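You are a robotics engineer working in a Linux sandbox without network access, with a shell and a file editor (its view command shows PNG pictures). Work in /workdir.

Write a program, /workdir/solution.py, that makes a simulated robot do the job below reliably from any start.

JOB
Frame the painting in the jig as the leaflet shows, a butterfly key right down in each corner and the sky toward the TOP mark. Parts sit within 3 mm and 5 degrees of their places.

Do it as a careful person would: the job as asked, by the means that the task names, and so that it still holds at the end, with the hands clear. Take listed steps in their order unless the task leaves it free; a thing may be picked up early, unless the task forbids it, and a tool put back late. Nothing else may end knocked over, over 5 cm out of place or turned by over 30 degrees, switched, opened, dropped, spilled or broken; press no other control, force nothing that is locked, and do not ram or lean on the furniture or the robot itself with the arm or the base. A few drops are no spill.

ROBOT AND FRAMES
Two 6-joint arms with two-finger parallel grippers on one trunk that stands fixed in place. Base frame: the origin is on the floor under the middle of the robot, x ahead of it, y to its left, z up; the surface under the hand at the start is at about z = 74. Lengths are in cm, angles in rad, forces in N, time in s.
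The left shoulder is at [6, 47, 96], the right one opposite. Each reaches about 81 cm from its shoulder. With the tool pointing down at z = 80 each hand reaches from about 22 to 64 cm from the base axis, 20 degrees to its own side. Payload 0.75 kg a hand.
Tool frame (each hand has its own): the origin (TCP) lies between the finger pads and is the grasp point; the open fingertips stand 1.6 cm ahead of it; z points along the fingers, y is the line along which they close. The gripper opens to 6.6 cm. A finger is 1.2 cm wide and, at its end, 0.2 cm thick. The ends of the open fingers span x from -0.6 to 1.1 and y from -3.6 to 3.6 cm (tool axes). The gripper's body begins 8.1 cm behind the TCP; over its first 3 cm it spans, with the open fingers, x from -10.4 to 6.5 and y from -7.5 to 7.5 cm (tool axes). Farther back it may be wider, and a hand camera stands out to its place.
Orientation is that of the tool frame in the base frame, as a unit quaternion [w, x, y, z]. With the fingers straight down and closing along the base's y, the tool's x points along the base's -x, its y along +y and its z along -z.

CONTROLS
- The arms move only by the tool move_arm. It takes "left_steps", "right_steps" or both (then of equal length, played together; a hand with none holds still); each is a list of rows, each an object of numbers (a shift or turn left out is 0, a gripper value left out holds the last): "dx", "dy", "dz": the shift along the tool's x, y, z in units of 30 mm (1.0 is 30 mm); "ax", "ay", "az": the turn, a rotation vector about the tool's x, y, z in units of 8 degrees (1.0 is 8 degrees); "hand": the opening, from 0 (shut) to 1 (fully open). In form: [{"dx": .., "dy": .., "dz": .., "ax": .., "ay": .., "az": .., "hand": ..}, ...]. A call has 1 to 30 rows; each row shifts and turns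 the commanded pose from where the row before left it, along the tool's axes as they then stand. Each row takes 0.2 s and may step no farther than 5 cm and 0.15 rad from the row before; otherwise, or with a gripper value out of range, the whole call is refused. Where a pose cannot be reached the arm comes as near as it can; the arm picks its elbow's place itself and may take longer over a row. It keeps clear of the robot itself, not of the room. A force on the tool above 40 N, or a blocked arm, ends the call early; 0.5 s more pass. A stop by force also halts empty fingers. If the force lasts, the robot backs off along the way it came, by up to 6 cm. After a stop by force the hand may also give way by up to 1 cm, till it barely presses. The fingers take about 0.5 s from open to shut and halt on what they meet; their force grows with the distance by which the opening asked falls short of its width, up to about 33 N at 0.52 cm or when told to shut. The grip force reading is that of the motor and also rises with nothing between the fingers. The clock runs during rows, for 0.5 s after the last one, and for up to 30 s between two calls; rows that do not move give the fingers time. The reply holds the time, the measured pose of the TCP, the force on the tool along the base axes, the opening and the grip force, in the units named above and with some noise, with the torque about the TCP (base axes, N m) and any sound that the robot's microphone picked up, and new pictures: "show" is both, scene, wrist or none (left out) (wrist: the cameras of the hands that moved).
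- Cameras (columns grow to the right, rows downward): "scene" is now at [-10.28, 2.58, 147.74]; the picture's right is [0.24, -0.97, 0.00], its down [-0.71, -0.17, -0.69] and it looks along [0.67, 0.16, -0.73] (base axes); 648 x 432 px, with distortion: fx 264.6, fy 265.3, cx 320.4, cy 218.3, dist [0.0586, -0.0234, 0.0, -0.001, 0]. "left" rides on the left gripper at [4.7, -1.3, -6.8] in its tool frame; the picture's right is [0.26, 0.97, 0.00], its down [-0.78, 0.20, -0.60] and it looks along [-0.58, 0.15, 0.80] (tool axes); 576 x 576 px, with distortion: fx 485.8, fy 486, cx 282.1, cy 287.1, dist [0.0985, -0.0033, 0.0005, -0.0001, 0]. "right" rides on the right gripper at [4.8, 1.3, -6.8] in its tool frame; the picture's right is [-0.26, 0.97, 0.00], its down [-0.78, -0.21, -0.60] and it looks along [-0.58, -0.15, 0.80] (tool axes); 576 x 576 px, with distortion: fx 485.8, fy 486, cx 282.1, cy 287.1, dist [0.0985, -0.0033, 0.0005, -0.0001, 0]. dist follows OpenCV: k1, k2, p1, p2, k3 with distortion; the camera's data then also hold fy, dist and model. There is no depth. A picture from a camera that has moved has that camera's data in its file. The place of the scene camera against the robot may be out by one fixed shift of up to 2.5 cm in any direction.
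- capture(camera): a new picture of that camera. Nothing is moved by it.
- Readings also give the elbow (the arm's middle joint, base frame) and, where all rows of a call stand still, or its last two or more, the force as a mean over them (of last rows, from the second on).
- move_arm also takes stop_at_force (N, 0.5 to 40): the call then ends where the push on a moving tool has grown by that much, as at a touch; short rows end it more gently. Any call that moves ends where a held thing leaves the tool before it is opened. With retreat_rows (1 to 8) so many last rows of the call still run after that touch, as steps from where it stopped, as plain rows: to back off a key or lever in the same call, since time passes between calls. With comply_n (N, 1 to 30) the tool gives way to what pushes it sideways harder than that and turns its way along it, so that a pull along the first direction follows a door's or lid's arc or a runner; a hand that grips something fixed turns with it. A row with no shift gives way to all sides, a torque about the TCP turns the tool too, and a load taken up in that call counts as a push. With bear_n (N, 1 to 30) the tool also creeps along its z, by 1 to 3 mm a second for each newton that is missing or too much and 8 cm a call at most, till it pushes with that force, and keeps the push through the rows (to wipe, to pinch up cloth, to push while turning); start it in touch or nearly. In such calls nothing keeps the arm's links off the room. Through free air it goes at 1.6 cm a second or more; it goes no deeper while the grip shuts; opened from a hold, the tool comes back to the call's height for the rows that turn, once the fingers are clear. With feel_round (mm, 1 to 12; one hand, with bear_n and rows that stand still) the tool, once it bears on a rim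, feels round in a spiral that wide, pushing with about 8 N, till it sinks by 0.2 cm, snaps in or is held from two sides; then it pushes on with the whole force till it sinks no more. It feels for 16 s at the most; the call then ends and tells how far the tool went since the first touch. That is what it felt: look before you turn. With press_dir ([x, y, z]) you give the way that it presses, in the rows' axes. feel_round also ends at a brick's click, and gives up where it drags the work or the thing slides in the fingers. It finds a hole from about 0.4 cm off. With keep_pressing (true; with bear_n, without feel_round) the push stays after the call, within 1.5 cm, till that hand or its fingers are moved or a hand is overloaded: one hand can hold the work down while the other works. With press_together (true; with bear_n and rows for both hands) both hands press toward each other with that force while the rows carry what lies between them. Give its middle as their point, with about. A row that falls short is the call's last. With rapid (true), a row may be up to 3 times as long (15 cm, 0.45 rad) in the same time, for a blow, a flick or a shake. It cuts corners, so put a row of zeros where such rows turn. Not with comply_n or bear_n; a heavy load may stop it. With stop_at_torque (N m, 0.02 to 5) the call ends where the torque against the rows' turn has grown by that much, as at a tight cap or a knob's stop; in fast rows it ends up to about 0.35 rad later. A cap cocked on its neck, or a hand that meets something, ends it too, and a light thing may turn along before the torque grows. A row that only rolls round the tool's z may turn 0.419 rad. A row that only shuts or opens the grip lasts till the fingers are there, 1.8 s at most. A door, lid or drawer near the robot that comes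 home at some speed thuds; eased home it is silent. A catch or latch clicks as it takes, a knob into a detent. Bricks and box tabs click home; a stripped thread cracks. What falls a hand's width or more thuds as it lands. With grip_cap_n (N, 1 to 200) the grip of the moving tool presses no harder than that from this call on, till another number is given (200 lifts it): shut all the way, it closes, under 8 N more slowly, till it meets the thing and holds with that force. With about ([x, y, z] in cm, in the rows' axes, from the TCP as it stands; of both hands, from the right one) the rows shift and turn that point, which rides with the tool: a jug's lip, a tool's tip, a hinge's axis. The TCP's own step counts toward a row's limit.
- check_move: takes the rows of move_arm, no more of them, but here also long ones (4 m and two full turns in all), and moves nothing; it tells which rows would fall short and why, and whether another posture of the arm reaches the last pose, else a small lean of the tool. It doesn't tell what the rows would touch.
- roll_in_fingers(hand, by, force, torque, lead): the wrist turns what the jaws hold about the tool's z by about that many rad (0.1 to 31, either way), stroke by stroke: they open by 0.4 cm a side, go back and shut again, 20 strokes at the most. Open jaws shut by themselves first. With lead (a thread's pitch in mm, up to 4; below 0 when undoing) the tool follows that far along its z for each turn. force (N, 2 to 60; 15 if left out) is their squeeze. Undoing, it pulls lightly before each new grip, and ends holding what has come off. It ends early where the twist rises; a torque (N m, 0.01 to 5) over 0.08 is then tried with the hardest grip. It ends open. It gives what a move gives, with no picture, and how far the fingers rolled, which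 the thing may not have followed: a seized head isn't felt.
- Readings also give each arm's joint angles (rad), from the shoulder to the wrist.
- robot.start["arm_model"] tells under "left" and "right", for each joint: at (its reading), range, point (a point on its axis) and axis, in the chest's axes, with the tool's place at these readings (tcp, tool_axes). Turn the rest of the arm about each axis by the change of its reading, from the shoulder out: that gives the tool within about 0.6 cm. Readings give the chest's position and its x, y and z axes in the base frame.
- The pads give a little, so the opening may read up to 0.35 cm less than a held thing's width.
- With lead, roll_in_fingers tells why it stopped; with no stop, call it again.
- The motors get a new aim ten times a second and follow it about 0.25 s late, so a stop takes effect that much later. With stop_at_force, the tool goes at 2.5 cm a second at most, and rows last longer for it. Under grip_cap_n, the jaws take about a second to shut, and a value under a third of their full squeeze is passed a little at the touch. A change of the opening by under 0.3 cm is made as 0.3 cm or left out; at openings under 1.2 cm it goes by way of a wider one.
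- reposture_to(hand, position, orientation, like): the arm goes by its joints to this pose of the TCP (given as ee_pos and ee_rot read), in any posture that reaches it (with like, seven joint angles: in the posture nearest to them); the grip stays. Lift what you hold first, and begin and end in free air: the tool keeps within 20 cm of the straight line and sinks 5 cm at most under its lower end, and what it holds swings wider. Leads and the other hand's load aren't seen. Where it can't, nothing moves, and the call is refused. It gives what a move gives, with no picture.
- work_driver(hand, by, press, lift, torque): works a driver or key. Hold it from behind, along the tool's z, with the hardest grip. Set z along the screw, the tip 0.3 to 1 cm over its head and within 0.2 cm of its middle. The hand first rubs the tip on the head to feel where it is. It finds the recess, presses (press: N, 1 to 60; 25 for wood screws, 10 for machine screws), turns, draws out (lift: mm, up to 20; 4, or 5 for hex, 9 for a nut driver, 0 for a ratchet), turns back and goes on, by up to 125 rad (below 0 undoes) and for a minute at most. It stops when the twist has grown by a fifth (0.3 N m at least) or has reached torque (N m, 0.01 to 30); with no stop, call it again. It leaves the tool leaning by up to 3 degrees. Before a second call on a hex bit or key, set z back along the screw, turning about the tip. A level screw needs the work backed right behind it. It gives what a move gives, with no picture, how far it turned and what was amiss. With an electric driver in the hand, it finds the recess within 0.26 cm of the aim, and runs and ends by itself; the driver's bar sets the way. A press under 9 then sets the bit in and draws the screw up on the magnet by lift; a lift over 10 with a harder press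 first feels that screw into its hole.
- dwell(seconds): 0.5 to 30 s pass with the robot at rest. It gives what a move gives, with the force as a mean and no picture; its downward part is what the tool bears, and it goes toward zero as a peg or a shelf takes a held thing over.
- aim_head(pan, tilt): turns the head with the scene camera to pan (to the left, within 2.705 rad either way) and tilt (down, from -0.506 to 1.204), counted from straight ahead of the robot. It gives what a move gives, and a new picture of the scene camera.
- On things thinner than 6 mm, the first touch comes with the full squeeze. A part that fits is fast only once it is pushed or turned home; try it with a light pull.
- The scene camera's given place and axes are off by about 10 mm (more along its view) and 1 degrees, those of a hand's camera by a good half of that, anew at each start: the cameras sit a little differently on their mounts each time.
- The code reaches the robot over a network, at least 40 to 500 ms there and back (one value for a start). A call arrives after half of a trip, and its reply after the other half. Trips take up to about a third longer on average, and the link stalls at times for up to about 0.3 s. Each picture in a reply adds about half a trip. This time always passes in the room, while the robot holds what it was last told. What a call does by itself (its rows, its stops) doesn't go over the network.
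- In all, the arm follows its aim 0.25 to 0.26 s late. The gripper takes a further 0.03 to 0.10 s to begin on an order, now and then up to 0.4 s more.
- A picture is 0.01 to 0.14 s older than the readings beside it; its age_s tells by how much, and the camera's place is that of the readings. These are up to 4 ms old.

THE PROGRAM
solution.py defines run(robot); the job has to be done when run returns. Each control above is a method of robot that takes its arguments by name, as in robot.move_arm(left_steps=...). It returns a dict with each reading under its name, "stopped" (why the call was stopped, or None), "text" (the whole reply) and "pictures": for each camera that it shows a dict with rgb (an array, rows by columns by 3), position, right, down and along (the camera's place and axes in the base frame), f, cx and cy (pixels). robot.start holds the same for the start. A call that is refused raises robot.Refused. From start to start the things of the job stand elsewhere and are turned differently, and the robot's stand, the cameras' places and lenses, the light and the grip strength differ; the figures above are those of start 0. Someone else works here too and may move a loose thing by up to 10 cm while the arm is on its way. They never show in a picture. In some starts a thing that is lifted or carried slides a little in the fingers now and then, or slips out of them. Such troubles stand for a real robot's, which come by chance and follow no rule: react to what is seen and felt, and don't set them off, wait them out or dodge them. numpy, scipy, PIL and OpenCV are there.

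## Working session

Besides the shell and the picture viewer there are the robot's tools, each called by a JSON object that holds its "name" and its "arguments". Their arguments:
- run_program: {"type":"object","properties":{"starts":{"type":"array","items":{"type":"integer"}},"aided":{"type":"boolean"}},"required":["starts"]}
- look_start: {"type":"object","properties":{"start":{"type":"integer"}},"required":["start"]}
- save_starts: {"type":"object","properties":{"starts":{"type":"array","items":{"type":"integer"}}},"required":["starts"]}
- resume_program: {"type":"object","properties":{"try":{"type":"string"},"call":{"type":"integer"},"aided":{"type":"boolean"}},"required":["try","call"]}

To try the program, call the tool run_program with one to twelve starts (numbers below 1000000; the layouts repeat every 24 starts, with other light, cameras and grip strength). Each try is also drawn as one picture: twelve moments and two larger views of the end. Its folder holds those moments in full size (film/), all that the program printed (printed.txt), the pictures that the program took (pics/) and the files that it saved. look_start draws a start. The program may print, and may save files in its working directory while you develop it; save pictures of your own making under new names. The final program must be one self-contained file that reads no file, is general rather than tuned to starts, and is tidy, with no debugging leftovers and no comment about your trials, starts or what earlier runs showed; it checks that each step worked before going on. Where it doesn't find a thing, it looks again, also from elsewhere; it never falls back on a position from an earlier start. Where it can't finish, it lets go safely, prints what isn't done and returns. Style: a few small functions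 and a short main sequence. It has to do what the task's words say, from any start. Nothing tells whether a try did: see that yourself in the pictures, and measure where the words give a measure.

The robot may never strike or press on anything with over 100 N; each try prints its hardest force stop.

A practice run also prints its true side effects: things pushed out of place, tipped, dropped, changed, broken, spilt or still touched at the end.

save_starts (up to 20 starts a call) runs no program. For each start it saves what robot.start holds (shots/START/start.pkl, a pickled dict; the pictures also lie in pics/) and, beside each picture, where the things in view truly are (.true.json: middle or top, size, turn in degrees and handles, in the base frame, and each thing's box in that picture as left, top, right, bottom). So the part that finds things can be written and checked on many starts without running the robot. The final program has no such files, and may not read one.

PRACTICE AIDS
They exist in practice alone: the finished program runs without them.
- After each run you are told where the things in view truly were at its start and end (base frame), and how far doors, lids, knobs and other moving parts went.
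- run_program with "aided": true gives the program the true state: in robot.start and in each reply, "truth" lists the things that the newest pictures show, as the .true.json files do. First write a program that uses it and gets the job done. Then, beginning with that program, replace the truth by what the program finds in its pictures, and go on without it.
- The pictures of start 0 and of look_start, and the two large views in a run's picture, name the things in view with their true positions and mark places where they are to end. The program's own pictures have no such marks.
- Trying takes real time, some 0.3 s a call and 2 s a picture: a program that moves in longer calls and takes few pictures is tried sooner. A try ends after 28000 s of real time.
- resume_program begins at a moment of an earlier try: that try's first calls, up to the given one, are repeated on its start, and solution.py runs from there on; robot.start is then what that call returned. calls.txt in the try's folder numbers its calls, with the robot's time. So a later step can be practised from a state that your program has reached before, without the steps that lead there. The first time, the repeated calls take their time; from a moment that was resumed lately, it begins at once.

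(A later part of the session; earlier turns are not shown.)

```bash
cd /workdir; cat src/k_skills.py
```

```text
# ---------------------------------------------------------------- picking and putting

def rise(arm, height=3.0):
    """Lift the tool straight up, or as nearly so as the arm can."""
    try:
        stops = [arm.joints(shift(z=share * height) @ arm.tool()) for share in (0.5, 1)]
    except Trouble:
        stops = [np.clip(arm.q + height * LIFT, LOWEST + 0.03, HIGHEST - 0.03)]
    arm.follow(stops, 1.0)


def feel_table(arm):
    """Lower the open fingertips lightly onto the table, which tells how high the hand is."""
    tips, start = finger_points(arm.gap), arm.tool()
    heights = carry(start, tips)[:, 2]
    lowest = tips[heights < heights.min() + 0.1].mean(0)
    arm.slide(shift(z=TABLE - 0.9 - heights.min()) @ start, 0.4)
    arm.learn_height(lowest, TABLE - 0.04)
    arm.slide(start)


def loosen(arm):
    """Ease the grip for a moment, so that a key can settle: upright on its floor, or into the socket below it."""
    arm.fingers_to(arm.gap + 0.6)
    arm.fingers_to(0)


def pick(bench, arm, part, grip):
    """Take a part, looking twice on the way down, and lift it."""
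    way = (part.spun(grip.skew) @ grip.tool)[:3, :3] @ SIGHT
    glide = Glide(arm, lambda: part.spun(grip.skew) @ grip.tool, way)
    depth = carry(part.pose, part.shape.corners)[:, 2].max() - carry(glide.pose(0), finger_points(0))[:, 2].min()
    far, near, hover = np.array([6.5, 3.2, min(depth + 0.4, 2.2)]) / -way[2]
    travel(bench, arm, arm.joints(glide.pose(far)), OPEN)
    for stop, gap in ((near, OPEN), (hover, grip.opening)):
        picture, before = observe(bench, arm), part.pose
        if not check_part(bench, arm, picture, part):
            bench.lose(part)
            raise Trouble(f"the {part.kind.name} is not where it was")
        if apart(before, part.pose) > 2 or norm(between(before, part.pose)[3:]) > 15 * DEG:
            raise Trouble(f"the {part.kind.name} has moved")
        glide.to(stop, gap)
    if part.on_table() and (part.kind is KEYS or abs(grip.tool[2, 1]) > 0.2):
        feel_table(arm)
        glide.to(hover)
        check_part(bench, arm, observe(bench, arm), part)
    for attempt in range(5):
        if glide.miss(hover)[0] < 0.12 + 0.02 * attempt:
            break
        glide.to(hover)
    glide.on(hover)
    if glide.miss(0)[1] > 0.15:
        glide.on(0)
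    arm.fingers_to(0)
    if part.kind is KEYS and not grip.skew.any():
        loosen(arm)
    if arm.gap < 0.6 or abs(arm.gap + 0.05 - grip.width) > 0.4 + 2 * norm(grip.skew):
        arm.fingers_to(grip.opening)
        rise(arm)
        raise Trouble(f"the grip on the {part.kind.name} failed")
    bench.loose.remove(part)
    arm.held = part
    arm.grip = arm.taken = inv(arm.tool()) @ part.spun(grip.skew)
    rise(arm)


def line_up(bench, arm, glide, hover, slack):
    """Bring the held part to the start of its last stretch, until a picture shows it right there."""
    corners, grip, heights = arm.held.shape.corners, arm.grip, bench.room()[0]
    for attempt in range(12):
        if over(heights, glide.pose(0), BODY) < 0.2:
            raise Trouble(f"the {arm.held.kind.name} sits so that the hand has no room to put it down")
        glide.to(hover)
        if glide.miss(hover, carry(arm.grip, corners))[0] < 1.5 * slack + 0.01 * attempt:
            observe(bench, arm)
        if glide.blocked > 1 or abs(between(grip, arm.grip)[3]) > 12 * DEG:
            raise Trouble(f"something is in the way of the {arm.held.kind.name}")
        beside, above = glide.miss(hover, carry(arm.grip, corners))
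        if beside < slack + 0.01 * attempt and -0.15 < above < 0.3:
            return
    raise Trouble(f"the {arm.held.kind.name} cannot be lined up")


def come_near(bench, arm, glide, hover):
    """Bring the held part toward the start of its last stretch, looking twice on the way."""
    travel(bench, arm, arm.joints(glide.pose(hover + 3.3)))
    observe(bench, arm)
    glide.to(hover + 1.2)
    observe(bench, arm)


def look_past(bench, arm):
    """Draw back, and look from both sides at what the held part has hidden."""
    rise(arm, 4.0)
    arm.unsettle()
    for q in arm.rough_joints(arm.tool() @ np.array([shift(y=2.5), shift(y=-2.5)])):
        if within_limits(q, SPARE):
            travel(bench, arm, q)
            observe(bench, arm)


def lower_key(bench, arm, glide, hover, place):
    """Push the held key into its socket until the fingertips meet the rails; failing that, let it drop in."""
    rim = bench.goal(place)[2, 3] + RAIL_TOP - SOCKET_FLOOR
    for _ in range(3):
        line_up(bench, arm, glide, hover, place.slack)
        glide.on(hover, force=15)
        observe(bench, arm)
        if carry(arm.tool(), finger_points(arm.gap))[:, 2].min() < rim + 0.2:
            return True
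        line_up(bench, arm, glide, hover, place.slack)
        loosen(arm)
        observe(bench, arm)
        if glide.miss(0)[1] < 0.33:
            return True
    return False


def lower(bench, arm, glide, hover, place):
    """Set the held part down. Where it meets something on the way, have a better look and try again."""
    for attempt in range(3):
        if attempt:
            look_past(bench, arm)
            come_near(bench, arm, glide, hover)
        line_up(bench, arm, glide, hover, place.slack)
        glide.on(hover, (0.1 + place.slack / 2) * (place.way[1][2] == 0))
        if glide.miss(0)[1] < max(0.25, 1.5 * place.slack):
            return True
    return False


def put(bench, arm, place):
    """Bring the held part in along its way, watching both it and its place, and let go once it is down."""
    first, last = np.array(place.way)
    observe(bench, arm)
    glide = Glide(arm, lambda: bench.goal(place) @ shift(*last) @ inv(arm.grip),
                  bench.goal(place)[:3, :3] @ (last - first))
    hover = norm(last - first)
    come_near(bench, arm, glide, hover)
    if not (lower_key if place.kind is KEYS and place.rails else lower)(bench, arm, glide, hover, place):
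        raise Trouble(f"the {place.kind.name} does not go in")
    part = let_go(bench, arm)
    if place.name == "table":
        part.pose = part.shape.resting(part.pose, TABLE)


def let_go(bench, arm):
    """Open the fingers a little and draw them up. Tells the part that they held."""
    part, = in_hand(arm)
    arm.held = None
    bench.loose.append(part)
    arm.fingers_to(min(arm.gap + 1.1, OPEN))
    rise(arm)
    return part


# ---------------------------------------------------------------- pushing and pressing

def prods(steepness):
    """Orientations of the shut fingers, with the tip at the origin, and what speaks against each."""
    heading, lean, roll = (v.ravel() * DEG for v in np.meshgrid(
        np.arange(0, 360, 15), (0, 8, 16, 24, 30, 36, 42), np.arange(0, 360, 90)))
    tools = pointing(heading, lean) @ turn(2, roll)
    view = np.arccos(-(tools[:, :3, :3] @ [-0.6, 0, 0.8])[:, 2])
    tools = tools @ shift(*-TIP)
    tools[:, 2, 3] -= over(np.zeros((1, 1)), tools, finger_points(0))
    return tools, steepness * (lean / (30 * DEG)) ** 2 + view / (40 * DEG)


def best_prod(bench, part, spots, tools, costs):
    """The arm and orientation that suit best to bring the fingertips to all of some spots."""
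    room, choices = bench.room(without=part), []
    poses = np.array([shift(*point) @ tools for point in spots])
    for arm in bench.arms:
        total = costs + awkwardness(arm, room, poses, 0).max(0)
        total += 0.15 * np.nan_to_num(np.abs(arm.rough_joints(poses[0]) - arm.q).sum(1))
        choices.append((total.min(), arm, tools[total.argmin()]))
    cost, arm, tool = min(choices, key=lambda choice: choice[0])
    if not np.isfinite(cost):
        raise Trouble(f"no hand can get at the {part.kind.name} to push it")
    return arm, tool


def press(bench, part, top, force):
    """Press a point of a part straight down with the shut fingertips. Tells the arm and how low they got."""
    arm, tool = best_prod(bench, part, [top + (0, 0, 4), top + (0, 0, 0.1)], *prods(2))
    corners = carry(tool, finger_points(0))
    lowest = corners[corners[:, 2] < 0.08].mean(0)
    glide = Glide(arm, lambda: shift(*top - lowest) @ tool, np.array([0, 0, -1.0]))
    travel(bench, arm, arm.joints(glide.pose(4)), 0)
    observe(bench, arm)
    glide.to(1.8)
    for attempt in range(5):
        glide.to(0.5)
        if glide.miss(0.5)[0] < 0.15 + 0.02 * attempt:
            break
    glide.on(0.5, 0.2)
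    height = arm.bear(carry(inv(tool), lowest), force)
    rise(arm)
    return arm, height


def tips_of(bench, rail, place):
    """The two tips of a rail, in the frame of its place."""
    return carry(inv(bench.goal(place)) @ rail.pose, [(-HALF, 0, 0), (HALF, 0, 0)])


def can_be_pushed(bench, part, place):
    """Whether a part is a rail that lies too far in, or has its mitres free."""
    mitres_free = place.name in (TOP.name, BOTTOM.name) and not {LEFT.name, RIGHT.name} & set(bench.fitted)
    return part.kind is RAILS and (tips_of(bench, part, place)[:, 1].max() > 0.15 or mitres_free)


def push_rail(bench, rail, place):
    """Slide a rail toward its place with the shut fingertips: on its inner face, or endwise on a mitre."""
    goal, tips = bench.goal(place), tips_of(bench, rail, place)
    if tips[:, 1].max() > 0.15:
        end = 1 if tips[1, 1] > tips[0, 1] else -1
        face, normal = np.array([1.3 * end, RAIL_FACE, 1.0]), np.array([0, 1, 0])
    else:
        end = np.sign(tips[:, 0].sum())
        face, normal = np.array([6.65 * end, 2.4, 1.0]), np.array([end, 1, 0]) / np.sqrt(2)
    pivot = np.array([-end * HALF, 0, 0])

    def stages():
        """The rail's poses as it swings home about the tip that is nearer to its place."""
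        swing = np.r_[carry(goal, pivot) - carry(rail.pose, pivot), 0, 0, wrap(yaw_of(goal) - yaw_of(rail.pose))]
        return [screw(swing * share, carry(rail.pose, pivot)) @ rail.pose for share in np.linspace(0, 1, 5)]

    def touching(pose, tool, clear=0.0):
        blade, outward = carry(tool, finger_points(0)), pose[:3, :3] @ normal
        low = blade[blade[:, 2] < 0.7]
        contact = low[(low @ outward).argmin()] * [1, 1, 0]
        return shift(*carry(pose, face) - contact + clear * outward) @ tool

    tools, costs = prods(0.5)
    spots = [carry(stages()[0], face + normal) + (0, 0, 3), *(carry(pose, face + 0.3 * normal) for pose in stages()[::2])]
    arm, tool = best_prod(bench, rail, spots, tools, costs + 3 * np.abs(tools[:, 2, 0]))
    travel(bench, arm, arm.joints(shift(z=3) @ touching(rail.pose, tool, 0.5)), 0)
    expect(bench, arm, observe(bench, arm), rail)
    arm.slide(touching(rail.pose, tool, 0.5))
    for pose in stages()[1:]:
        arm.slide(touching(pose, tool), 0.4)
    if normal[0] == 0:
        arm.slide(touching(goal, tool, -0.2), 0.4)
    arm.slide(touching(goal, tool, 0.3))
    rise(arm)
    return arm


def locate(bench, arm, part, place, doubt):
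    """Measure how a part lies at its place: from where the hand is, else from farther off."""
    if arm.gap < OPEN - 0.3:
        arm.fingers_to(OPEN)
    picture = observe(bench, arm)
    for distance in (16, 24, None):
        if check_in_jig(bench, picture, part, bench.goal(place)[2, 3], doubt):
            return
        if distance:
            arm, picture = look_at(bench, part.middle(), distance, arm.q)
    bench.lose(part)
    raise Trouble(f"the {part.kind.name} is not where it was put")


def misfit(bench, part, place):
    """How far a part's worst corner is beside its place, and how far above it."""
    goals = [bench.goal(place) @ turn(2, half) for half in (0, np.pi * (part.kind is KEYS))]
    offs = [carry(part.pose, part.shape.corners) - carry(goal, part.shape.corners) for goal in goals]
    return min((norm(off[:, :2], axis=1).max(), off[:, 2].max()) for off in offs)


def seat_key(bench, arm, key, place):
    """Press a key until the fingertips feel its top as low as it can be, and see that it is there."""
    for force in (18, 26, 33):
        top = carry(bench.goal(place), (0, 0, KEY_HEIGHT))
        arm, height = press(bench, key, top + (0, 0, 0.2), force)
        key.pose = shift(z=max(height - top[2], 0)) @ bench.goal(place)
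        if height - top[2] < 0.17:
            break
    locate(bench, arm, key, place, 0.08)
    return -0.35 < height - top[2] < 0.2 and misfit(bench, key, place)[0] < 0.3


def seat_flat(bench, arm, part, place):
    """Push or press a rail or a panel until it is seen to lie flat in its place."""
    pressed, doubt = 0, 0.25
    for _ in range(6):
        locate(bench, arm, part, place, doubt)
        beside, above = misfit(bench, part, place)
        if above < (0.3 if part.kind is RAILS else 0.17):
            part.pose = flattened(part.pose, bench.goal(place)[2, 3])
            if beside < 0.24 or not can_be_pushed(bench, part, place):
                return beside < 0.36
            arm, doubt = push_rail(bench, part, place), 0.5
            part.pose = bench.goal(place)
        elif beside < 0.45 and pressed < 2:
            pressed += 1
            top = np.array([0, 1.5 * (part.kind is RAILS), part.shape.size[2]])
            arm, height = press(bench, part, carry(part.pose, top), 8 + 6 * pressed)
            if part.shape is PANEL and height < carry(bench.goal(place), top)[2] + 0.05:
                part.pose = bench.goal(place)
                return True
        else:
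            break
    return False
```

```bash
cd /workdir; cat src/f_arm.py
```

```text
# ---------------------------------------------------------------- the arms

OPEN = 6.6
DROOP = np.array([0, 2.3, 2.7, 8, 7, 0]) * 1e-3       # rad that a joint gives for each N m of weight
STICK = np.array([3.5, 13, 9, 3.8, 3.3, 6.3]) * 1e-3  # rad by which friction holds a joint back
BRISK = np.array([3, 9, 9, 4, 7, 4]) * 1e-3           # rad for each cm at which a joint turns steadily
RUN_UP = 2.5
STIFFNESS = np.array([100, 245, 250, 48, 110, 20])    # N m for each rad
USUAL_WEIGHT = np.array([0, 8.5, 4, 0, 0, 0])
# What the readings miss, by its usual size: each joint's zero, its give under weight, the shoulder's
# place, the tool's place on the wrist, and a part for each joint that passes with the posture.
ZERO, GIVE, SHOULDER, WRIST, PASSING = slice(6), slice(6, 12), slice(12, 15), slice(15, 21), slice(21, 27)
ERRORS = np.r_[np.full(6, 1.6 * DEG), np.array([0, 0.15, 0.4, 1, 1, 0]) * DEG, 2.5, 2.5, 0.3,
               np.full(3, 0.15), np.full(3, 0.3 * DEG), np.array([0.08, 0.08, 0.1, 0.2, 0.2, 0.2]) * DEG]


class Trouble(Exception):
    """A step did not work out."""


class DeadEnd(Trouble):
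    """Trouble that a new try is unlikely to mend."""


class Arm:
    """One arm with its camera. It learns from pictures where its tool truly is."""

    def __init__(self, robot, side):
        self.robot, self.side, self.sign = robot, side, 1 if side == "left" else -1
        self.error, self.doubt = np.zeros(len(ERRORS)), np.diag(ERRORS ** 2)
        reply = robot.dwell(seconds=0.5)
        self.q = self.angles(reply)
        self.read(reply)
        self.aim = self.q - DROOP * weight_torques(self.sign, self.q)
        self.heading = np.zeros(6)
        self.mount = self.given_mount = inv(forward(self.sign, self.q)) @ self.capture().pose
        self.held = self.grip = self.taken = None
        self.slipped = False

    def angles(self, reply):
        """The joint readings, which are coarse, refined by the reading of the tool's pose."""
        q, pose = np.delete(reply[self.side + "_joint angles"], 2), shift(*reply[self.side + "_ee_pos"])
        pose[:3, :3] = Rotation.from_quat(np.roll(reply[self.side + "_ee_rot"], -1)).as_matrix()
        weights = np.repeat([0.06, 1], 3)
        slopes = jacobian(self.sign, q) * weights[:, None]
        return q + np.linalg.solve(slopes.T @ slopes + np.eye(6),
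                                   slopes.T @ (weights * between(forward(self.sign, q), pose)))

    def read(self, reply):
        self.track(self.angles(reply))
        self.gap = reply[self.side + "_finger_gap"]

    def track(self, q):
        keep = np.ones(len(ERRORS))
        keep[PASSING] = np.exp(-norm(q - self.q) / 0.4 - 0.03)
        self.error = self.error * keep
        self.doubt = self.doubt * np.outer(keep, keep) + np.diag((1 - keep ** 2) * ERRORS ** 2)
        self.q = q

    # ---- where the tool truly is

    def tool(self, q=None, error=None):
        q, e = self.q if q is None else q, self.error if error is None else error
        q = q + e[ZERO] + e[PASSING] + e[GIVE] * (weight_torques(self.sign, q) - USUAL_WEIGHT)
        return shift(*e[SHOULDER]) @ forward(self.sign, q) @ screw(e[WRIST])

    def rough_tools(self, q):
        e = self.error
        return shift(*e[SHOULDER]) @ forward(self.sign, q + e[ZERO]) @ screw(e[WRIST])

    def rough_joints(self, tools):
        e = self.error
        return inverse(self.sign, shift(*-e[SHOULDER]) @ tools @ inv(screw(e[WRIST]))) - e[ZERO]

    def joints(self, tool):
        """The readings at which the tool truly has a pose."""
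        q = self.rough_joints(tool) - self.error[PASSING]
        if np.isfinite(q).all():
            q = q - self.error[GIVE] * (weight_torques(self.sign, q) - USUAL_WEIGHT)
        if not within_limits(q):
            raise Trouble(f"the {self.side} hand cannot reach there")
        return q

    def sensitivity(self):
        """The tool's twist about the base origin for each of the errors."""
        tool = self.tool()
        steps = [twist_of(tool, self.tool(error=self.error + 1e-5 * e)) for e in np.eye(len(ERRORS))]
        return np.array(steps).T * 1e5

    def modes(self):
        """Twists by which the tool may be off."""
        slopes, floor = self.sensitivity(), wobble(self.tool(), 0.05, 0.2 * DEG)
        return np.linalg.cholesky(2 * slopes @ self.doubt @ slopes.T + floor.T @ floor).T

    def learn(self, picture, fit, loose=STILL):
        """Take in a fit to this hand's picture. Along the loose modes the things may be off, not the hand."""
        weight = fit.weight / (1 + fit.count / 25)
        pull = loose @ weight
        weight = weight - pull.T @ np.linalg.solve(pull @ loose.T + np.eye(len(loose)), pull)
        slopes, tool = self.sensitivity(), self.tool()
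        gain = self.doubt @ slopes.T @ np.linalg.solve(
            np.eye(6) + weight @ slopes @ self.doubt @ slopes.T, weight)
        self.error = self.error + gain @ twist_of(tool, inv(fit.motion) @ tool)
        self.doubt = self.doubt - gain @ slopes @ self.doubt
        self.doubt = (self.doubt + self.doubt.T) / 2
        picture.pose = self.camera()

    def unsettle(self):
        """Trust less what the last pictures told, for things have not gone as they should."""
        self.doubt[PASSING, PASSING] += np.diag((2 * ERRORS[PASSING]) ** 2)

    def learn_height(self, point, height):
        """Take in how high a point of the tool truly is."""
        x, y, z = carry(self.tool(), point)
        slopes = np.array([0, 0, 1, y, -x, 0]) @ self.sensitivity()
        gain = self.doubt @ slopes / (slopes @ self.doubt @ slopes + 0.04 ** 2)
        self.error, self.doubt = self.error + gain * (height - z), self.doubt - np.outer(gain, slopes @ self.doubt)

    # ---- moving

    def send(self, aims, gap=None):
        """Command these joint angles, one a row."""
        poses = forward(self.sign, np.array([self.aim, *aims]))
        rows = []
        for step in inv(poses[:-1]) @ poses[1:]:
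            values = np.r_[step[:3, 3] / 3, Rotation.from_matrix(step[:3, :3]).as_rotvec() / (8 * DEG)]
            rows.append(dict(zip(("dx", "dy", "dz", "ax", "ay", "az"), values.tolist())))
        if gap is not None:
            rows[0]["hand"] = float(np.clip(gap / OPEN, 0, 1))
        for first in range(0, len(rows), 30):
            try:
                reply = self.robot.move_arm(**{self.side + "_steps": rows[first:first + 30]}, show="none")
            except self.robot.Refused as refusal:
                raise Trouble(f"a move was refused: {refusal}") from None
            self.read(reply)
            self.aim = aims[first:first + 30][-1]
            self.slipped = bool(self.held) and (self.gap < 0.4 or "left the tool" in reply["text"])
            if self.slipped or reply["stopped"] or "short by" in reply["text"]:
                self.regain()
                raise Trouble(f"the {self.held.kind.name} slipped out" if self.slipped else
                              f"the {self.side} arm was stopped: {reply['stopped'] or 'out of reach'}")

    def regain(self):
        """Make the commanded pose known again, where the arm stands."""
        self.aim, self.heading = self.q - DROOP * weight_torques(self.sign, self.q), np.zeros(6)
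        pose = forward(self.sign, self.aim)
        try:
            self.read(self.robot.reposture_to(
                hand=self.side, position=pose[:3, 3].tolist(), like=np.insert(self.aim, 2, 0).tolist(),
                orientation=np.roll(Rotation.from_matrix(pose[:3, :3]).as_quat(), 1).tolist()))
        except self.robot.Refused:
            pass

    def follow(self, waypoints, stride=4.0, gap=None):
        """Go through joint readings in rows of `stride` cm, leading each joint by its droop and friction."""
        aims, last = [self.aim], self.q
        for q in waypoints:
            self.heading = np.where(np.abs(q - last) > 0.002, np.sign(q - last), self.heading)
            lead = self.heading * STICK - DROOP * weight_torques(self.sign, q)
            aims += spaced(self.sign, aims[-1], last + lead, 4.0)
            aims += spaced(self.sign, aims[-1], q + lead, stride)
            last = q
        self.send(aims[1:] + aims[-1:], gap)

    def slide(self, tool, stride=1.0, gap=None):
        """Take the tool to a pose in a roughly straight line."""
        start = self.tool()
        twist = between(start, tool)
        count = 1 + int(norm(twist[:3]) / 2)
        self.follow([self.joints(screw(twist * (i + 1) / count, start[:3, 3]) @ start) for i in range(count)],
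                    stride, gap)

    def pushing(self, point, force):
        """How far to aim beyond a touch so that a point of the tool presses straight down."""
        return -0.01 * force * jacobian(self.sign, self.q, point)[2] / STIFFNESS

    def bear(self, point, force):
        """Press down with a point of the tool for a moment, and tell how low it got."""
        rest, push = self.aim, self.pushing(point, force)
        self.send([rest + share * push for share in (0.15, 0.3, 0.45, 0.6, 0.8, 1, 1, 1)])
        lowest = carry(self.tool(), point)[2]
        self.send([rest + share * push for share in (0.6, 0.2, 0, 0)])
        return lowest

    def fingers_to(self, gap):
        self.send([self.aim] * 4, gap)

    def capture(self):
        return Picture(self.robot.capture(camera=self.side)["pictures"][self.side])

    def look(self):
        """A picture from this hand."""
        picture = self.capture()
        self.track(inverse(self.sign, picture.pose @ inv(self.given_mount)))
        picture.pose = self.camera()
        return picture

    def camera(self):
        return self.tool() @ self.mount

    def find_mount(self):
        """Measure how the camera sits on the gripper, from the fingers that it shows."""
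        for gaps in ((3.5, OPEN), (2.5, 5, OPEN), (4.2, OPEN)):
            jobs = []
            for gap in gaps:
                self.fingers_to(gap)
                picture = self.look()
                picture.pose = self.mount
                jobs.append((picture, fingers(np.eye(4), self.gap), []))
            fit = align(jobs, wobble(self.mount, 0.55, 0.5 * DEG))
            if fit.score > 0.6:
                break
        self.mount = inv(fit.motion) @ self.mount


class Glide:
    """A straight run of the fingertips to a pose, during which every joint keeps turning its own way.

    Friction then holds each joint back by the same amount every time, and that amount is learnt and led.
    `goal` is a function that gives the tool's pose at the end, by the newest knowledge.
    `blocked` counts the stops in a row at which the tool stayed too high.
    """

    def __init__(self, arm, goal, way):
        q, spins = arm.joints(goal()), RANDOM.normal(size=(4000, 3)) * 0.5 * DEG
        twists = np.c_[np.tile(way / norm(way), (len(spins), 1)), spins]
        rates = np.linalg.solve(jacobian(arm.sign, q, TIP), twists.T).T
        costs = 3 * (np.maximum(1 - np.abs(rates) / BRISK, 0) ** 2).sum(1) + norm(spins / DEG, axis=1) ** 2
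        best = (costs + 9 * ~within_limits(q - 6 * rates, 0.03)).argmin()
        self.arm, self.goal, self.twist, self.ways = arm, goal, twists[best], np.sign(rates[best])
        self.lead, self.gain, self.blocked = self.ways * STICK, 1.0, 0

    def pose(self, short):
        """The tool's pose so far short of the goal."""
        goal = self.goal()
        return screw(-self.twist * np.repeat([short, min(short, 4.5)], 3), carry(goal, TIP)) @ goal

    def aim_for(self, q):
        return q + self.lead - DROOP * weight_torques(self.arm.sign, q)

    def to(self, short, gap=None):
        """Stop so far short of the goal, after backing off for a run-up if there is no room for one."""
        arm, q = self.arm, self.arm.joints(self.pose(short))
        if ((q - arm.q) * self.ways / BRISK).min() < 0.3:
            back = arm.joints(self.pose(short + RUN_UP))
            arm.follow([back], 1.5)
        else:
            back = arm.q
        aims = spaced(arm.sign, arm.aim, self.aim_for(back), 4.0)
        self.run(aims + spaced(arm.sign, aims[-1], self.aim_for(q), 0.7), gap)
        self.blocked = self.blocked + 1 if self.miss(short)[1] > 0.45 else 0
        if self.blocked < 2:
            self.lead = self.lead + self.gain * (q - arm.q)
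            self.gain = max(0.5, 0.85 * self.gain)

    def on(self, short, beyond=0.0, force=0.0):
        """Go on from a stop to the goal, or aim beyond it. With a force, press down on the way."""
        arm = self.arm
        end = self.pose(self.miss(short)[1] / self.twist[2] - beyond)
        step = arm.joints(end) - arm.joints(self.pose(short))
        if force:
            push = arm.pushing(TIP, force)
            self.run([arm.aim + way * step + share * push for way, share in (
                (0.2, 0), (0.4, 0), (0.45, 0.1), (0.45, 0.2), (0.45, 0.35), (0.45, 0.5), (0.45, 0.7),
                (0.45, 1), (0.45, 1), (0.45, 1), (0.7, 0.7), (1, 0.3), (1, 0))])
        else:
            self.run(spaced(arm.sign, arm.aim, arm.aim + step, 0.25))

    def run(self, aims, gap=None):
        self.arm.heading = self.ways
        self.arm.send(aims + aims[-1:] * 2, gap)

    def miss(self, short, points=TIP[None]):
        """How far, at worst, some points of the tool are beside where they should be, and how far above."""
        off = carry(self.arm.tool(), points) - carry(self.pose(short), points)
        above = off[:, 2].mean()
        off -= above * self.twist[:3] / self.twist[2]
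        return norm(off[:, :2], axis=1).max(), above


def twist_of(start, end):
    """The twist about the base origin that takes one pose to another near it."""
    step = between(start, end)
    return np.r_[step[:3] - np.cross(step[3:], start[:3, 3]), step[3:]]


def spaced(sign, start, end, stride):
    """Joint angles from start (left out) to end, close enough to each other for one row."""
    poses = forward(sign, start + np.outer(np.linspace(0, 1, 21), end - start))
    turns = Rotation.from_matrix(poses[:-1, :3, :3].transpose(0, 2, 1) @ poses[1:, :3, :3]).magnitude()
    count = 1 + int(20 * max(norm(np.diff(poses[:, :3, 3], axis=0), axis=1).max() / stride, turns.max() / 0.135))
    return list(start + np.outer(np.arange(1, count + 1) / count, end - start))
```

```bash
cd /workdir; cat dev/x_wiggle.py; cat dev/v.sh dev/lg.sh; cat dev/x_debug.py
```

```text
_lower_key = lower_key
def _tipz(bench, arm, place):
    observe(bench, arm)
    return carry(arm.tool(), finger_points(arm.gap))[:, 2].min() - (bench.goal(place)[2, 3] + 1.2)

def lower_key(bench, arm, glide, hover, place):
    bias = np.zeros(3); last = np.array(place.way[1])
    glide.goal = lambda: bench.goal(place) @ planar(bias[0], bias[1], last[2], bias[2] * DEG) @ inv(arm.grip)
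    k = 0
    for b in [(0, 0, 0), (0, .12, 0), (0, -.12, 0), (.12, 0, 0), (-.12, 0, 0), (0, 0, 3), (0, 0, -3)] * 2:
        bias[:] = b
        line_up(bench, arm, glide, hover, place.slack)
        glide.on(hover, force=15)
        out = '%s %s tip %.2f depth %.2f' % (place.name, b, _tipz(bench, arm, place), carry(arm.tool(), finger_points(arm.gap))[:, 2].min() - in_hand(arm)[0].pose[2, 3])
        if float(out.split('tip ')[1][:4]) > 0.2:
            k += 1
            for mode in ('WH', 'HW')[k % 2]:
                rest = arm.aim
                if mode == 'H':
                    push = arm.pushing(TIP, 25)
                    arm.send([rest + s * push for s in (0.2, 0.4, 0.6, 0.8, 1, 1, 1, 0.6, 0.2, 0)])
                else:
                    push = arm.pushing(TIP, 11); J = jacobian(arm.sign, arm.q, TIP)
                    a = np.arange(18) * np.pi / 3
                    tw = np.c_[0.3 * np.cos(a), 0.3 * np.sin(a), 0 * a, 0 * a, 0 * a, 3 * DEG * np.sin(2 * a / 3)]
                    arm.send([rest + 0.4 * push, rest + 0.8 * push, *(rest + push + np.linalg.solve(J, tw.T).T), rest + push, rest + 0.5 * push, rest])
                z = _tipz(bench, arm, place); out += ' %s %.2f' % (mode, z)
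                if z < 0.2: break
        dbg('RESULT', out, 'pitch', (between(arm.taken, arm.grip)[3:] / DEG).round())
    bias[:] = 0
    return _lower_key(bench, arm, glide, hover, place)
#!/bin/bash
# v.sh RUN from to [extra grep]: brief log
W=${W:-165}; /workdir/dev/lg.sh $1 $2 $3 | grep "####\|pick \|put \|STOP\|TROUBLE\|misfit\|push_rail\|SOUND\|INJECT\|find_fallen\|review\|press \|Error${4:+\|$4}" | sed 's/^ *//; s/  */ /g' | cut -c1-$W
#!/bin/bash
# lg.sh RUN [from-call] [to-call] : compact log
f=$(ls -d /workdir/runs/$1* | head -1)/log.txt
awk -v a=${2:-0} -v b=${3:-99999} '{ if (match($0,/\[[0-9]+\]/)) n=substr($0,RSTART+1,RLENGTH-2)+0; if (n>=a && n<=b) print }' $f | cut -c1-${W:-150}
# ---- debugging hooks (never part of the final program)
import pickle, time, traceback, sys, os
np.set_printoptions(precision=2, suppress=True, linewidth=200)
_LOG = open('log.txt', 'w'); _N = {'call': 0, 'pic': 0, 'depth': 0}; _ST = {}; _FITS = []; _PICS = []
def dbg(*a):
    print('  ' * _N['depth'] + '[%d]' % _N['call'], *a, file=_LOG, flush=True)
def _pl(P): return '(%.2f %.2f %.2f y%.1f t%.1f)' % (*P[:3, 3], yaw_of(P) / DEG, np.arccos(np.clip(P[2, 2], -1, 1)) / DEG)
class _Robot:
    def __init__(s, r): s._r = r; s.start = r.start; s.Refused = r.Refused
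    def __getattr__(s, n):
        f = getattr(s._r, n)
        def g(**k):
            _N['call'] += 1; r = f(**k); _ST['reply'] = r if 'clock' in r else _ST.get('reply', {})
            if r.get('stopped') or 'short by' in r['text']: dbg('STOP', r.get('stopped'), [l for l in r['text'].split('\n') if 'stops so' in l or 'short by' in l or 'sound' in l], r.get('left_finger_gap'), r.get('right_finger_gap'))
            elif 'sound' in r['text'] or 'heard' in r['text']: dbg('SOUND', [l for l in r['text'].split('\n') if 'sound' in l or 'heard' in l])
            if r.get('pictures'): _N['pic'] = _N['call']; _PICS.append(_N['call']); _ST['truth'] = r.get('truth')
            return r
        return g
_QUIET = []
def _wrap(name, before=None, after=None, owner=None):
    f = getattr(owner, name) if owner else globals()[name]
    def g(*a, **k):
        if before: dbg(name, before(*a, **k))
        _N['depth'] += 1
        try: r = f(*a, **k)
        except Trouble as e:
            if e is not _ST.get('e'): _ST['e'] = e; dbg('TROUBLE', e)
            raise
        finally: _N['depth'] -= 1
        if after:
            t = after(r, *a, **k)
            if t is not None: dbg('=' + name, t)
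        return r
    setattr(owner, name, g) if owner else globals().__setitem__(name, g)
def _shape_name(s): return {id(RAIL): 'R', id(KEY): 'K', id(PANEL): 'P', id(JIG): 'J', id(FINGER): 'F'}[id(s)]
def _after_align(fit, jobs, modes):
    pic, bodies, screens = jobs[0]; c = bodies[0].pose
    d = between(c, fit.motion @ c)
    _FITS.append((_N['pic'], pic.pose.copy(), _ST.get('gap'), [(_shape_name(b.shape), b.pose.copy()) for b in bodies],
                  [(_shape_name(b.shape), b.pose.copy()) for b in screens], modes, tuple(fit), np.packbits(pic.clear)))
    return '%s pic%d s%.2f n%d d%s r%s' % (''.join(_shape_name(b.shape) for b in bodies), _N['pic'], fit.score, fit.count, d[:3], (d[3:] / DEG).round(1))
_wrap('align', None, _after_align)
_wrap('spot', None, lambda r, pic, kind, *a, **k: kind.name + ' ' + ' '.join('%.2f@%.0f,%.0f,%.0f' % (s, *P[:2, 3], yaw_of(P) / DEG) for s, P in r))
_wrap('bear', lambda arm, p, f: '%s %s' % (f, carry(arm.tool(), p)), lambda r, arm, p, f: '%.2f %s' % (r, carry(arm.tool(), p)), Arm); _wrap('learn_height', lambda arm, p, h: '%.2f' % (carry(arm.tool(), p)[2] - h), lambda r, arm, p, h: '%.2f F%s' % (carry(arm.tool(), p)[2] - h, _ST['reply'].get(arm.side + '_contact_force')), Arm)
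def _gl(g, short):
    t, P = g.arm.tool(), g.pose(short)
    return '%s %.1f off %s %s F%s' % (g.arm.side[0], short, carry(t, TIP) - carry(P, TIP), (between(P, t)[3:] / DEG).round(1), np.round(_ST['reply'].get(g.arm.side + '_contact_force', 0)))
_wrap('to', None, lambda r, g, short, *a: _gl(g, short), Glide); _wrap('on', lambda g, short, *a, **k: _gl(g, short), lambda r, g, short, *a, **k: _gl(g, 0), Glide)
_wrap('fingers_to', None, lambda r, arm, g: '%.2f -> %.2f' % (g, arm.gap), Arm)
_wrap('route', None, lambda r, b, arm, q, *a: '%s q%s miss %s' % (arm.side[0], q, (1000 * (q - arm.q)).round()))
_wrap('inspect', lambda b, p, *a: np.array(p), lambda r, b, *a: ' '.join('%s%s%s' % (p.kind.name[0], '?' * (p.doubt > SEEN), p.pose[:2, 3].round(1)) for p in b.loose))
_wrap('survey', None, lambda r, b, *a: _pl(b.jig.pose) + ' '.join('%s%s%s' % (p.kind.name[0], '?' * (p.doubt > SEEN), p.pose[:2, 3].round(1)) for p in b.loose))
_wrap('meet_jig', lambda b, arm: arm.side, lambda r, b, arm: '%s %s' % (arm.error[ZERO] / DEG, arm.error[SHOULDER]))
_wrap('pick', lambda b, arm, part, g: '%s %s %s tilt %.0f x %.1f w %.1f' % (arm.side, part.kind.name, _pl(part.pose), -np.arcsin(g.tool[2, 0]) / DEG, carry(g.tool, TIP)[0], g.width) + ' h %.1f' % (carry(part.pose @ g.tool, TIP)[2] - carry(part.pose, part.shape.corners)[:, 2].min()) + (' skew %s' % (g.skew / DEG).round() if g.skew.any() else ''))
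_wrap('put', lambda b, arm, pl: '%s %s' % (pl.name, _pl(b.goal(pl))))
_wrap('let_go', lambda b, arm: _pl(in_hand(arm)[0].pose))
_wrap('press', lambda b, p, s, f: '%s %s' % (f, s)); _wrap('push_rail', lambda b, p, pl: _pl(p.pose))
def _tr(p): return [(t['centre'], t['yaw'], t['tilt']) for t in (_ST.get('truth') or []) if norm(np.array(t['centre']) - carry(p.pose, p.shape.points.mean(0))) < 5 and t['name'][-3:] == p.kind.name[-3:]]
_wrap('misfit', None, lambda r, b, p, pl: '%s off %s %s' % (np.array(r), _pl(inv(b.goal(pl)) @ p.pose), _tr(p)) if r[0] < 6 else None)
def _so(r, picture, body, others):
    colours = against_table(picture); w = colours[..., 0] - colours[..., 2]
    inside = picture.silhouette([body]) & picture.clear; around = picture.silhouette([body], 12) & ~picture.silhouette([body], 5) & picture.clear & ~picture.silhouette(others, 3)
    return '%s in %.2f (%.2f) out %.2f' % (r, (w[inside] > .14).mean(), np.median(w[inside]), (w[around] > .14).mean())
_wrap('stands_out', None, _so)
def _lu(r, bench, arm, *a):
    tr = [(t['centre'], t['yaw'], t['tilt']) for t in (_ST.get('truth') or []) if norm(np.array(t['centre']) - carry(arm.tool(), TIP)) < 6 and t['name'][-3:] == arm.held.kind.name[-3:]]
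    return '%s truth %s' % (_pl(in_hand(arm)[0].pose), tr)
_wrap('line_up', None, _lu)
_wrap('check_part', None, lambda r, b, arm, pic, p, *a, **k: '%s %s%s' % (r, _pl(p.pose), ' mid %s %s' % (p.middle(), _tr(p)) if not p.on_table() or p.pose[2, 2] < .9 else ''))
_wrap('is_new_part', None, lambda r, b, pic, p, found, fit, flat: '%s s%.2f n%d clear %.2f' % (r, fit.score, fit.count, clearance(found, b.known(p))))
def _ff(r, b, l): return '%s | truth %s' % (['%s mid %s' % (_pl(p.pose), p.middle()) for p in b.loose if p.doubt <= SEEN and norm(p.middle() - l.middle()) < 12 and p.kind is l.kind and (not p.on_table() or norm(p.middle() - l.middle()) < 9)], [(t['centre'], t['yaw'], t['tilt']) for t in (_ST.get('truth') or []) if norm(np.array(t['centre']) - l.middle()) < 9 and t['name'][-3:] == l.kind.name[-3:]])
_wrap('find_fallen', lambda b, l: (b.fallen.append(l), _dump(b, 'fallen'), b.fallen.pop(), '%s %s' % (l.kind.name, l.middle()))[3], _ff)
_wrap('review', lambda b, pl: str([p.name for p in pl]))
def _dump(bench, tag):
    arms = [{k: v for k, v in vars(a).items() if k not in ('robot', 'held')} for a in bench.arms]
    part = lambda p: (p.kind.name, {k: v for k, v in vars(p).items() if k not in ('kind', 'shape')})
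    st = dict(arms=arms, jig=bench.jig.pose, extent=np.packbits(bench.extent), obstacles=np.round((bench.obstacles - TABLE) * 5).astype(np.uint8),
              head_fix=bench.head_fix, loose=[part(p) for p in bench.loose], fitted={k: part(p) for k, p in bench.fitted.items()}, call=_N['call'], tag=tag,
              more=(bench.lost_at, [part(p) for p in bench.fallen], bench.key_fell))
    import zlib; open('state_%d.pkz' % _N['call'], 'wb').write(zlib.compress(pickle.dumps(st)))
def _restore(bench, st):
    def part(name, d):
        p = Part({k.name: k for k in KINDS}[name], d['pose'], d['doubt']); vars(p).update(d); return p
    for a, d in zip(bench.arms, st['arms']): vars(a).update(d)
    bench.jig = Body(JIG, st['jig']); bench.extent = np.unpackbits(st['extent']).reshape(GRID.shape[:2]) > 0
    bench.obstacles = (st['obstacles'] / 5 + TABLE).astype(np.float32); bench.head_fix = st['head_fix']
    bench.loose = [part(*p) for p in st['loose']]; bench.fitted = {k: part(*p) for k, p in st['fitted'].items()}
    _N['call'] += st['call']
    if 'more' in st: bench.lost_at, f, bench.key_fell = st['more']; bench.fallen = [part(*p) for p in ([f] if isinstance(f, tuple) else f or [])]
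_fill = fill_next
def fill_next(bench):
    name = bench.unfilled()[0].name
    if STOP_BEFORE and name.startswith(STOP_BEFORE): _dump(bench, name); dbg('#### STOP before', name); raise SystemError('debug stop')
    if not any(a.held for a in bench.arms): _dump(bench, name)
    dbg('#### fill', name, 't=%.0f real=%.0f' % (_ST.get('reply', {}).get('clock', 0), time.time() - _ST['t0']))
    if time.time() - _ST['t0'] > 4000: raise SystemError('debug time-out')
    try: _fill(bench)
    except ValueError: traceback.print_exc(file=_LOG); raise
_Bench, _bearings, _run = Bench, get_bearings, run
def get_bearings(bench):
    if RESUME is None: return _bearings(bench)
    import base64, zlib; _restore(bench, pickle.loads(zlib.decompress(base64.b64decode(RESUME))))
def run(robot):
    _ST['t0'] = time.time(); r = _Robot(robot)
    try: _run(r)
    except Exception: traceback.print_exc(file=sys.stdout); traceback.print_exc(file=_LOG)
    dbg('#### end t=%.0f real=%.0f' % (_ST.get('reply', {}).get('clock', 0), time.time() - _ST['t0']))
    import zlib; open('fits.pkz', 'wb').write(zlib.compress(pickle.dumps((_FITS, _PICS))))
```

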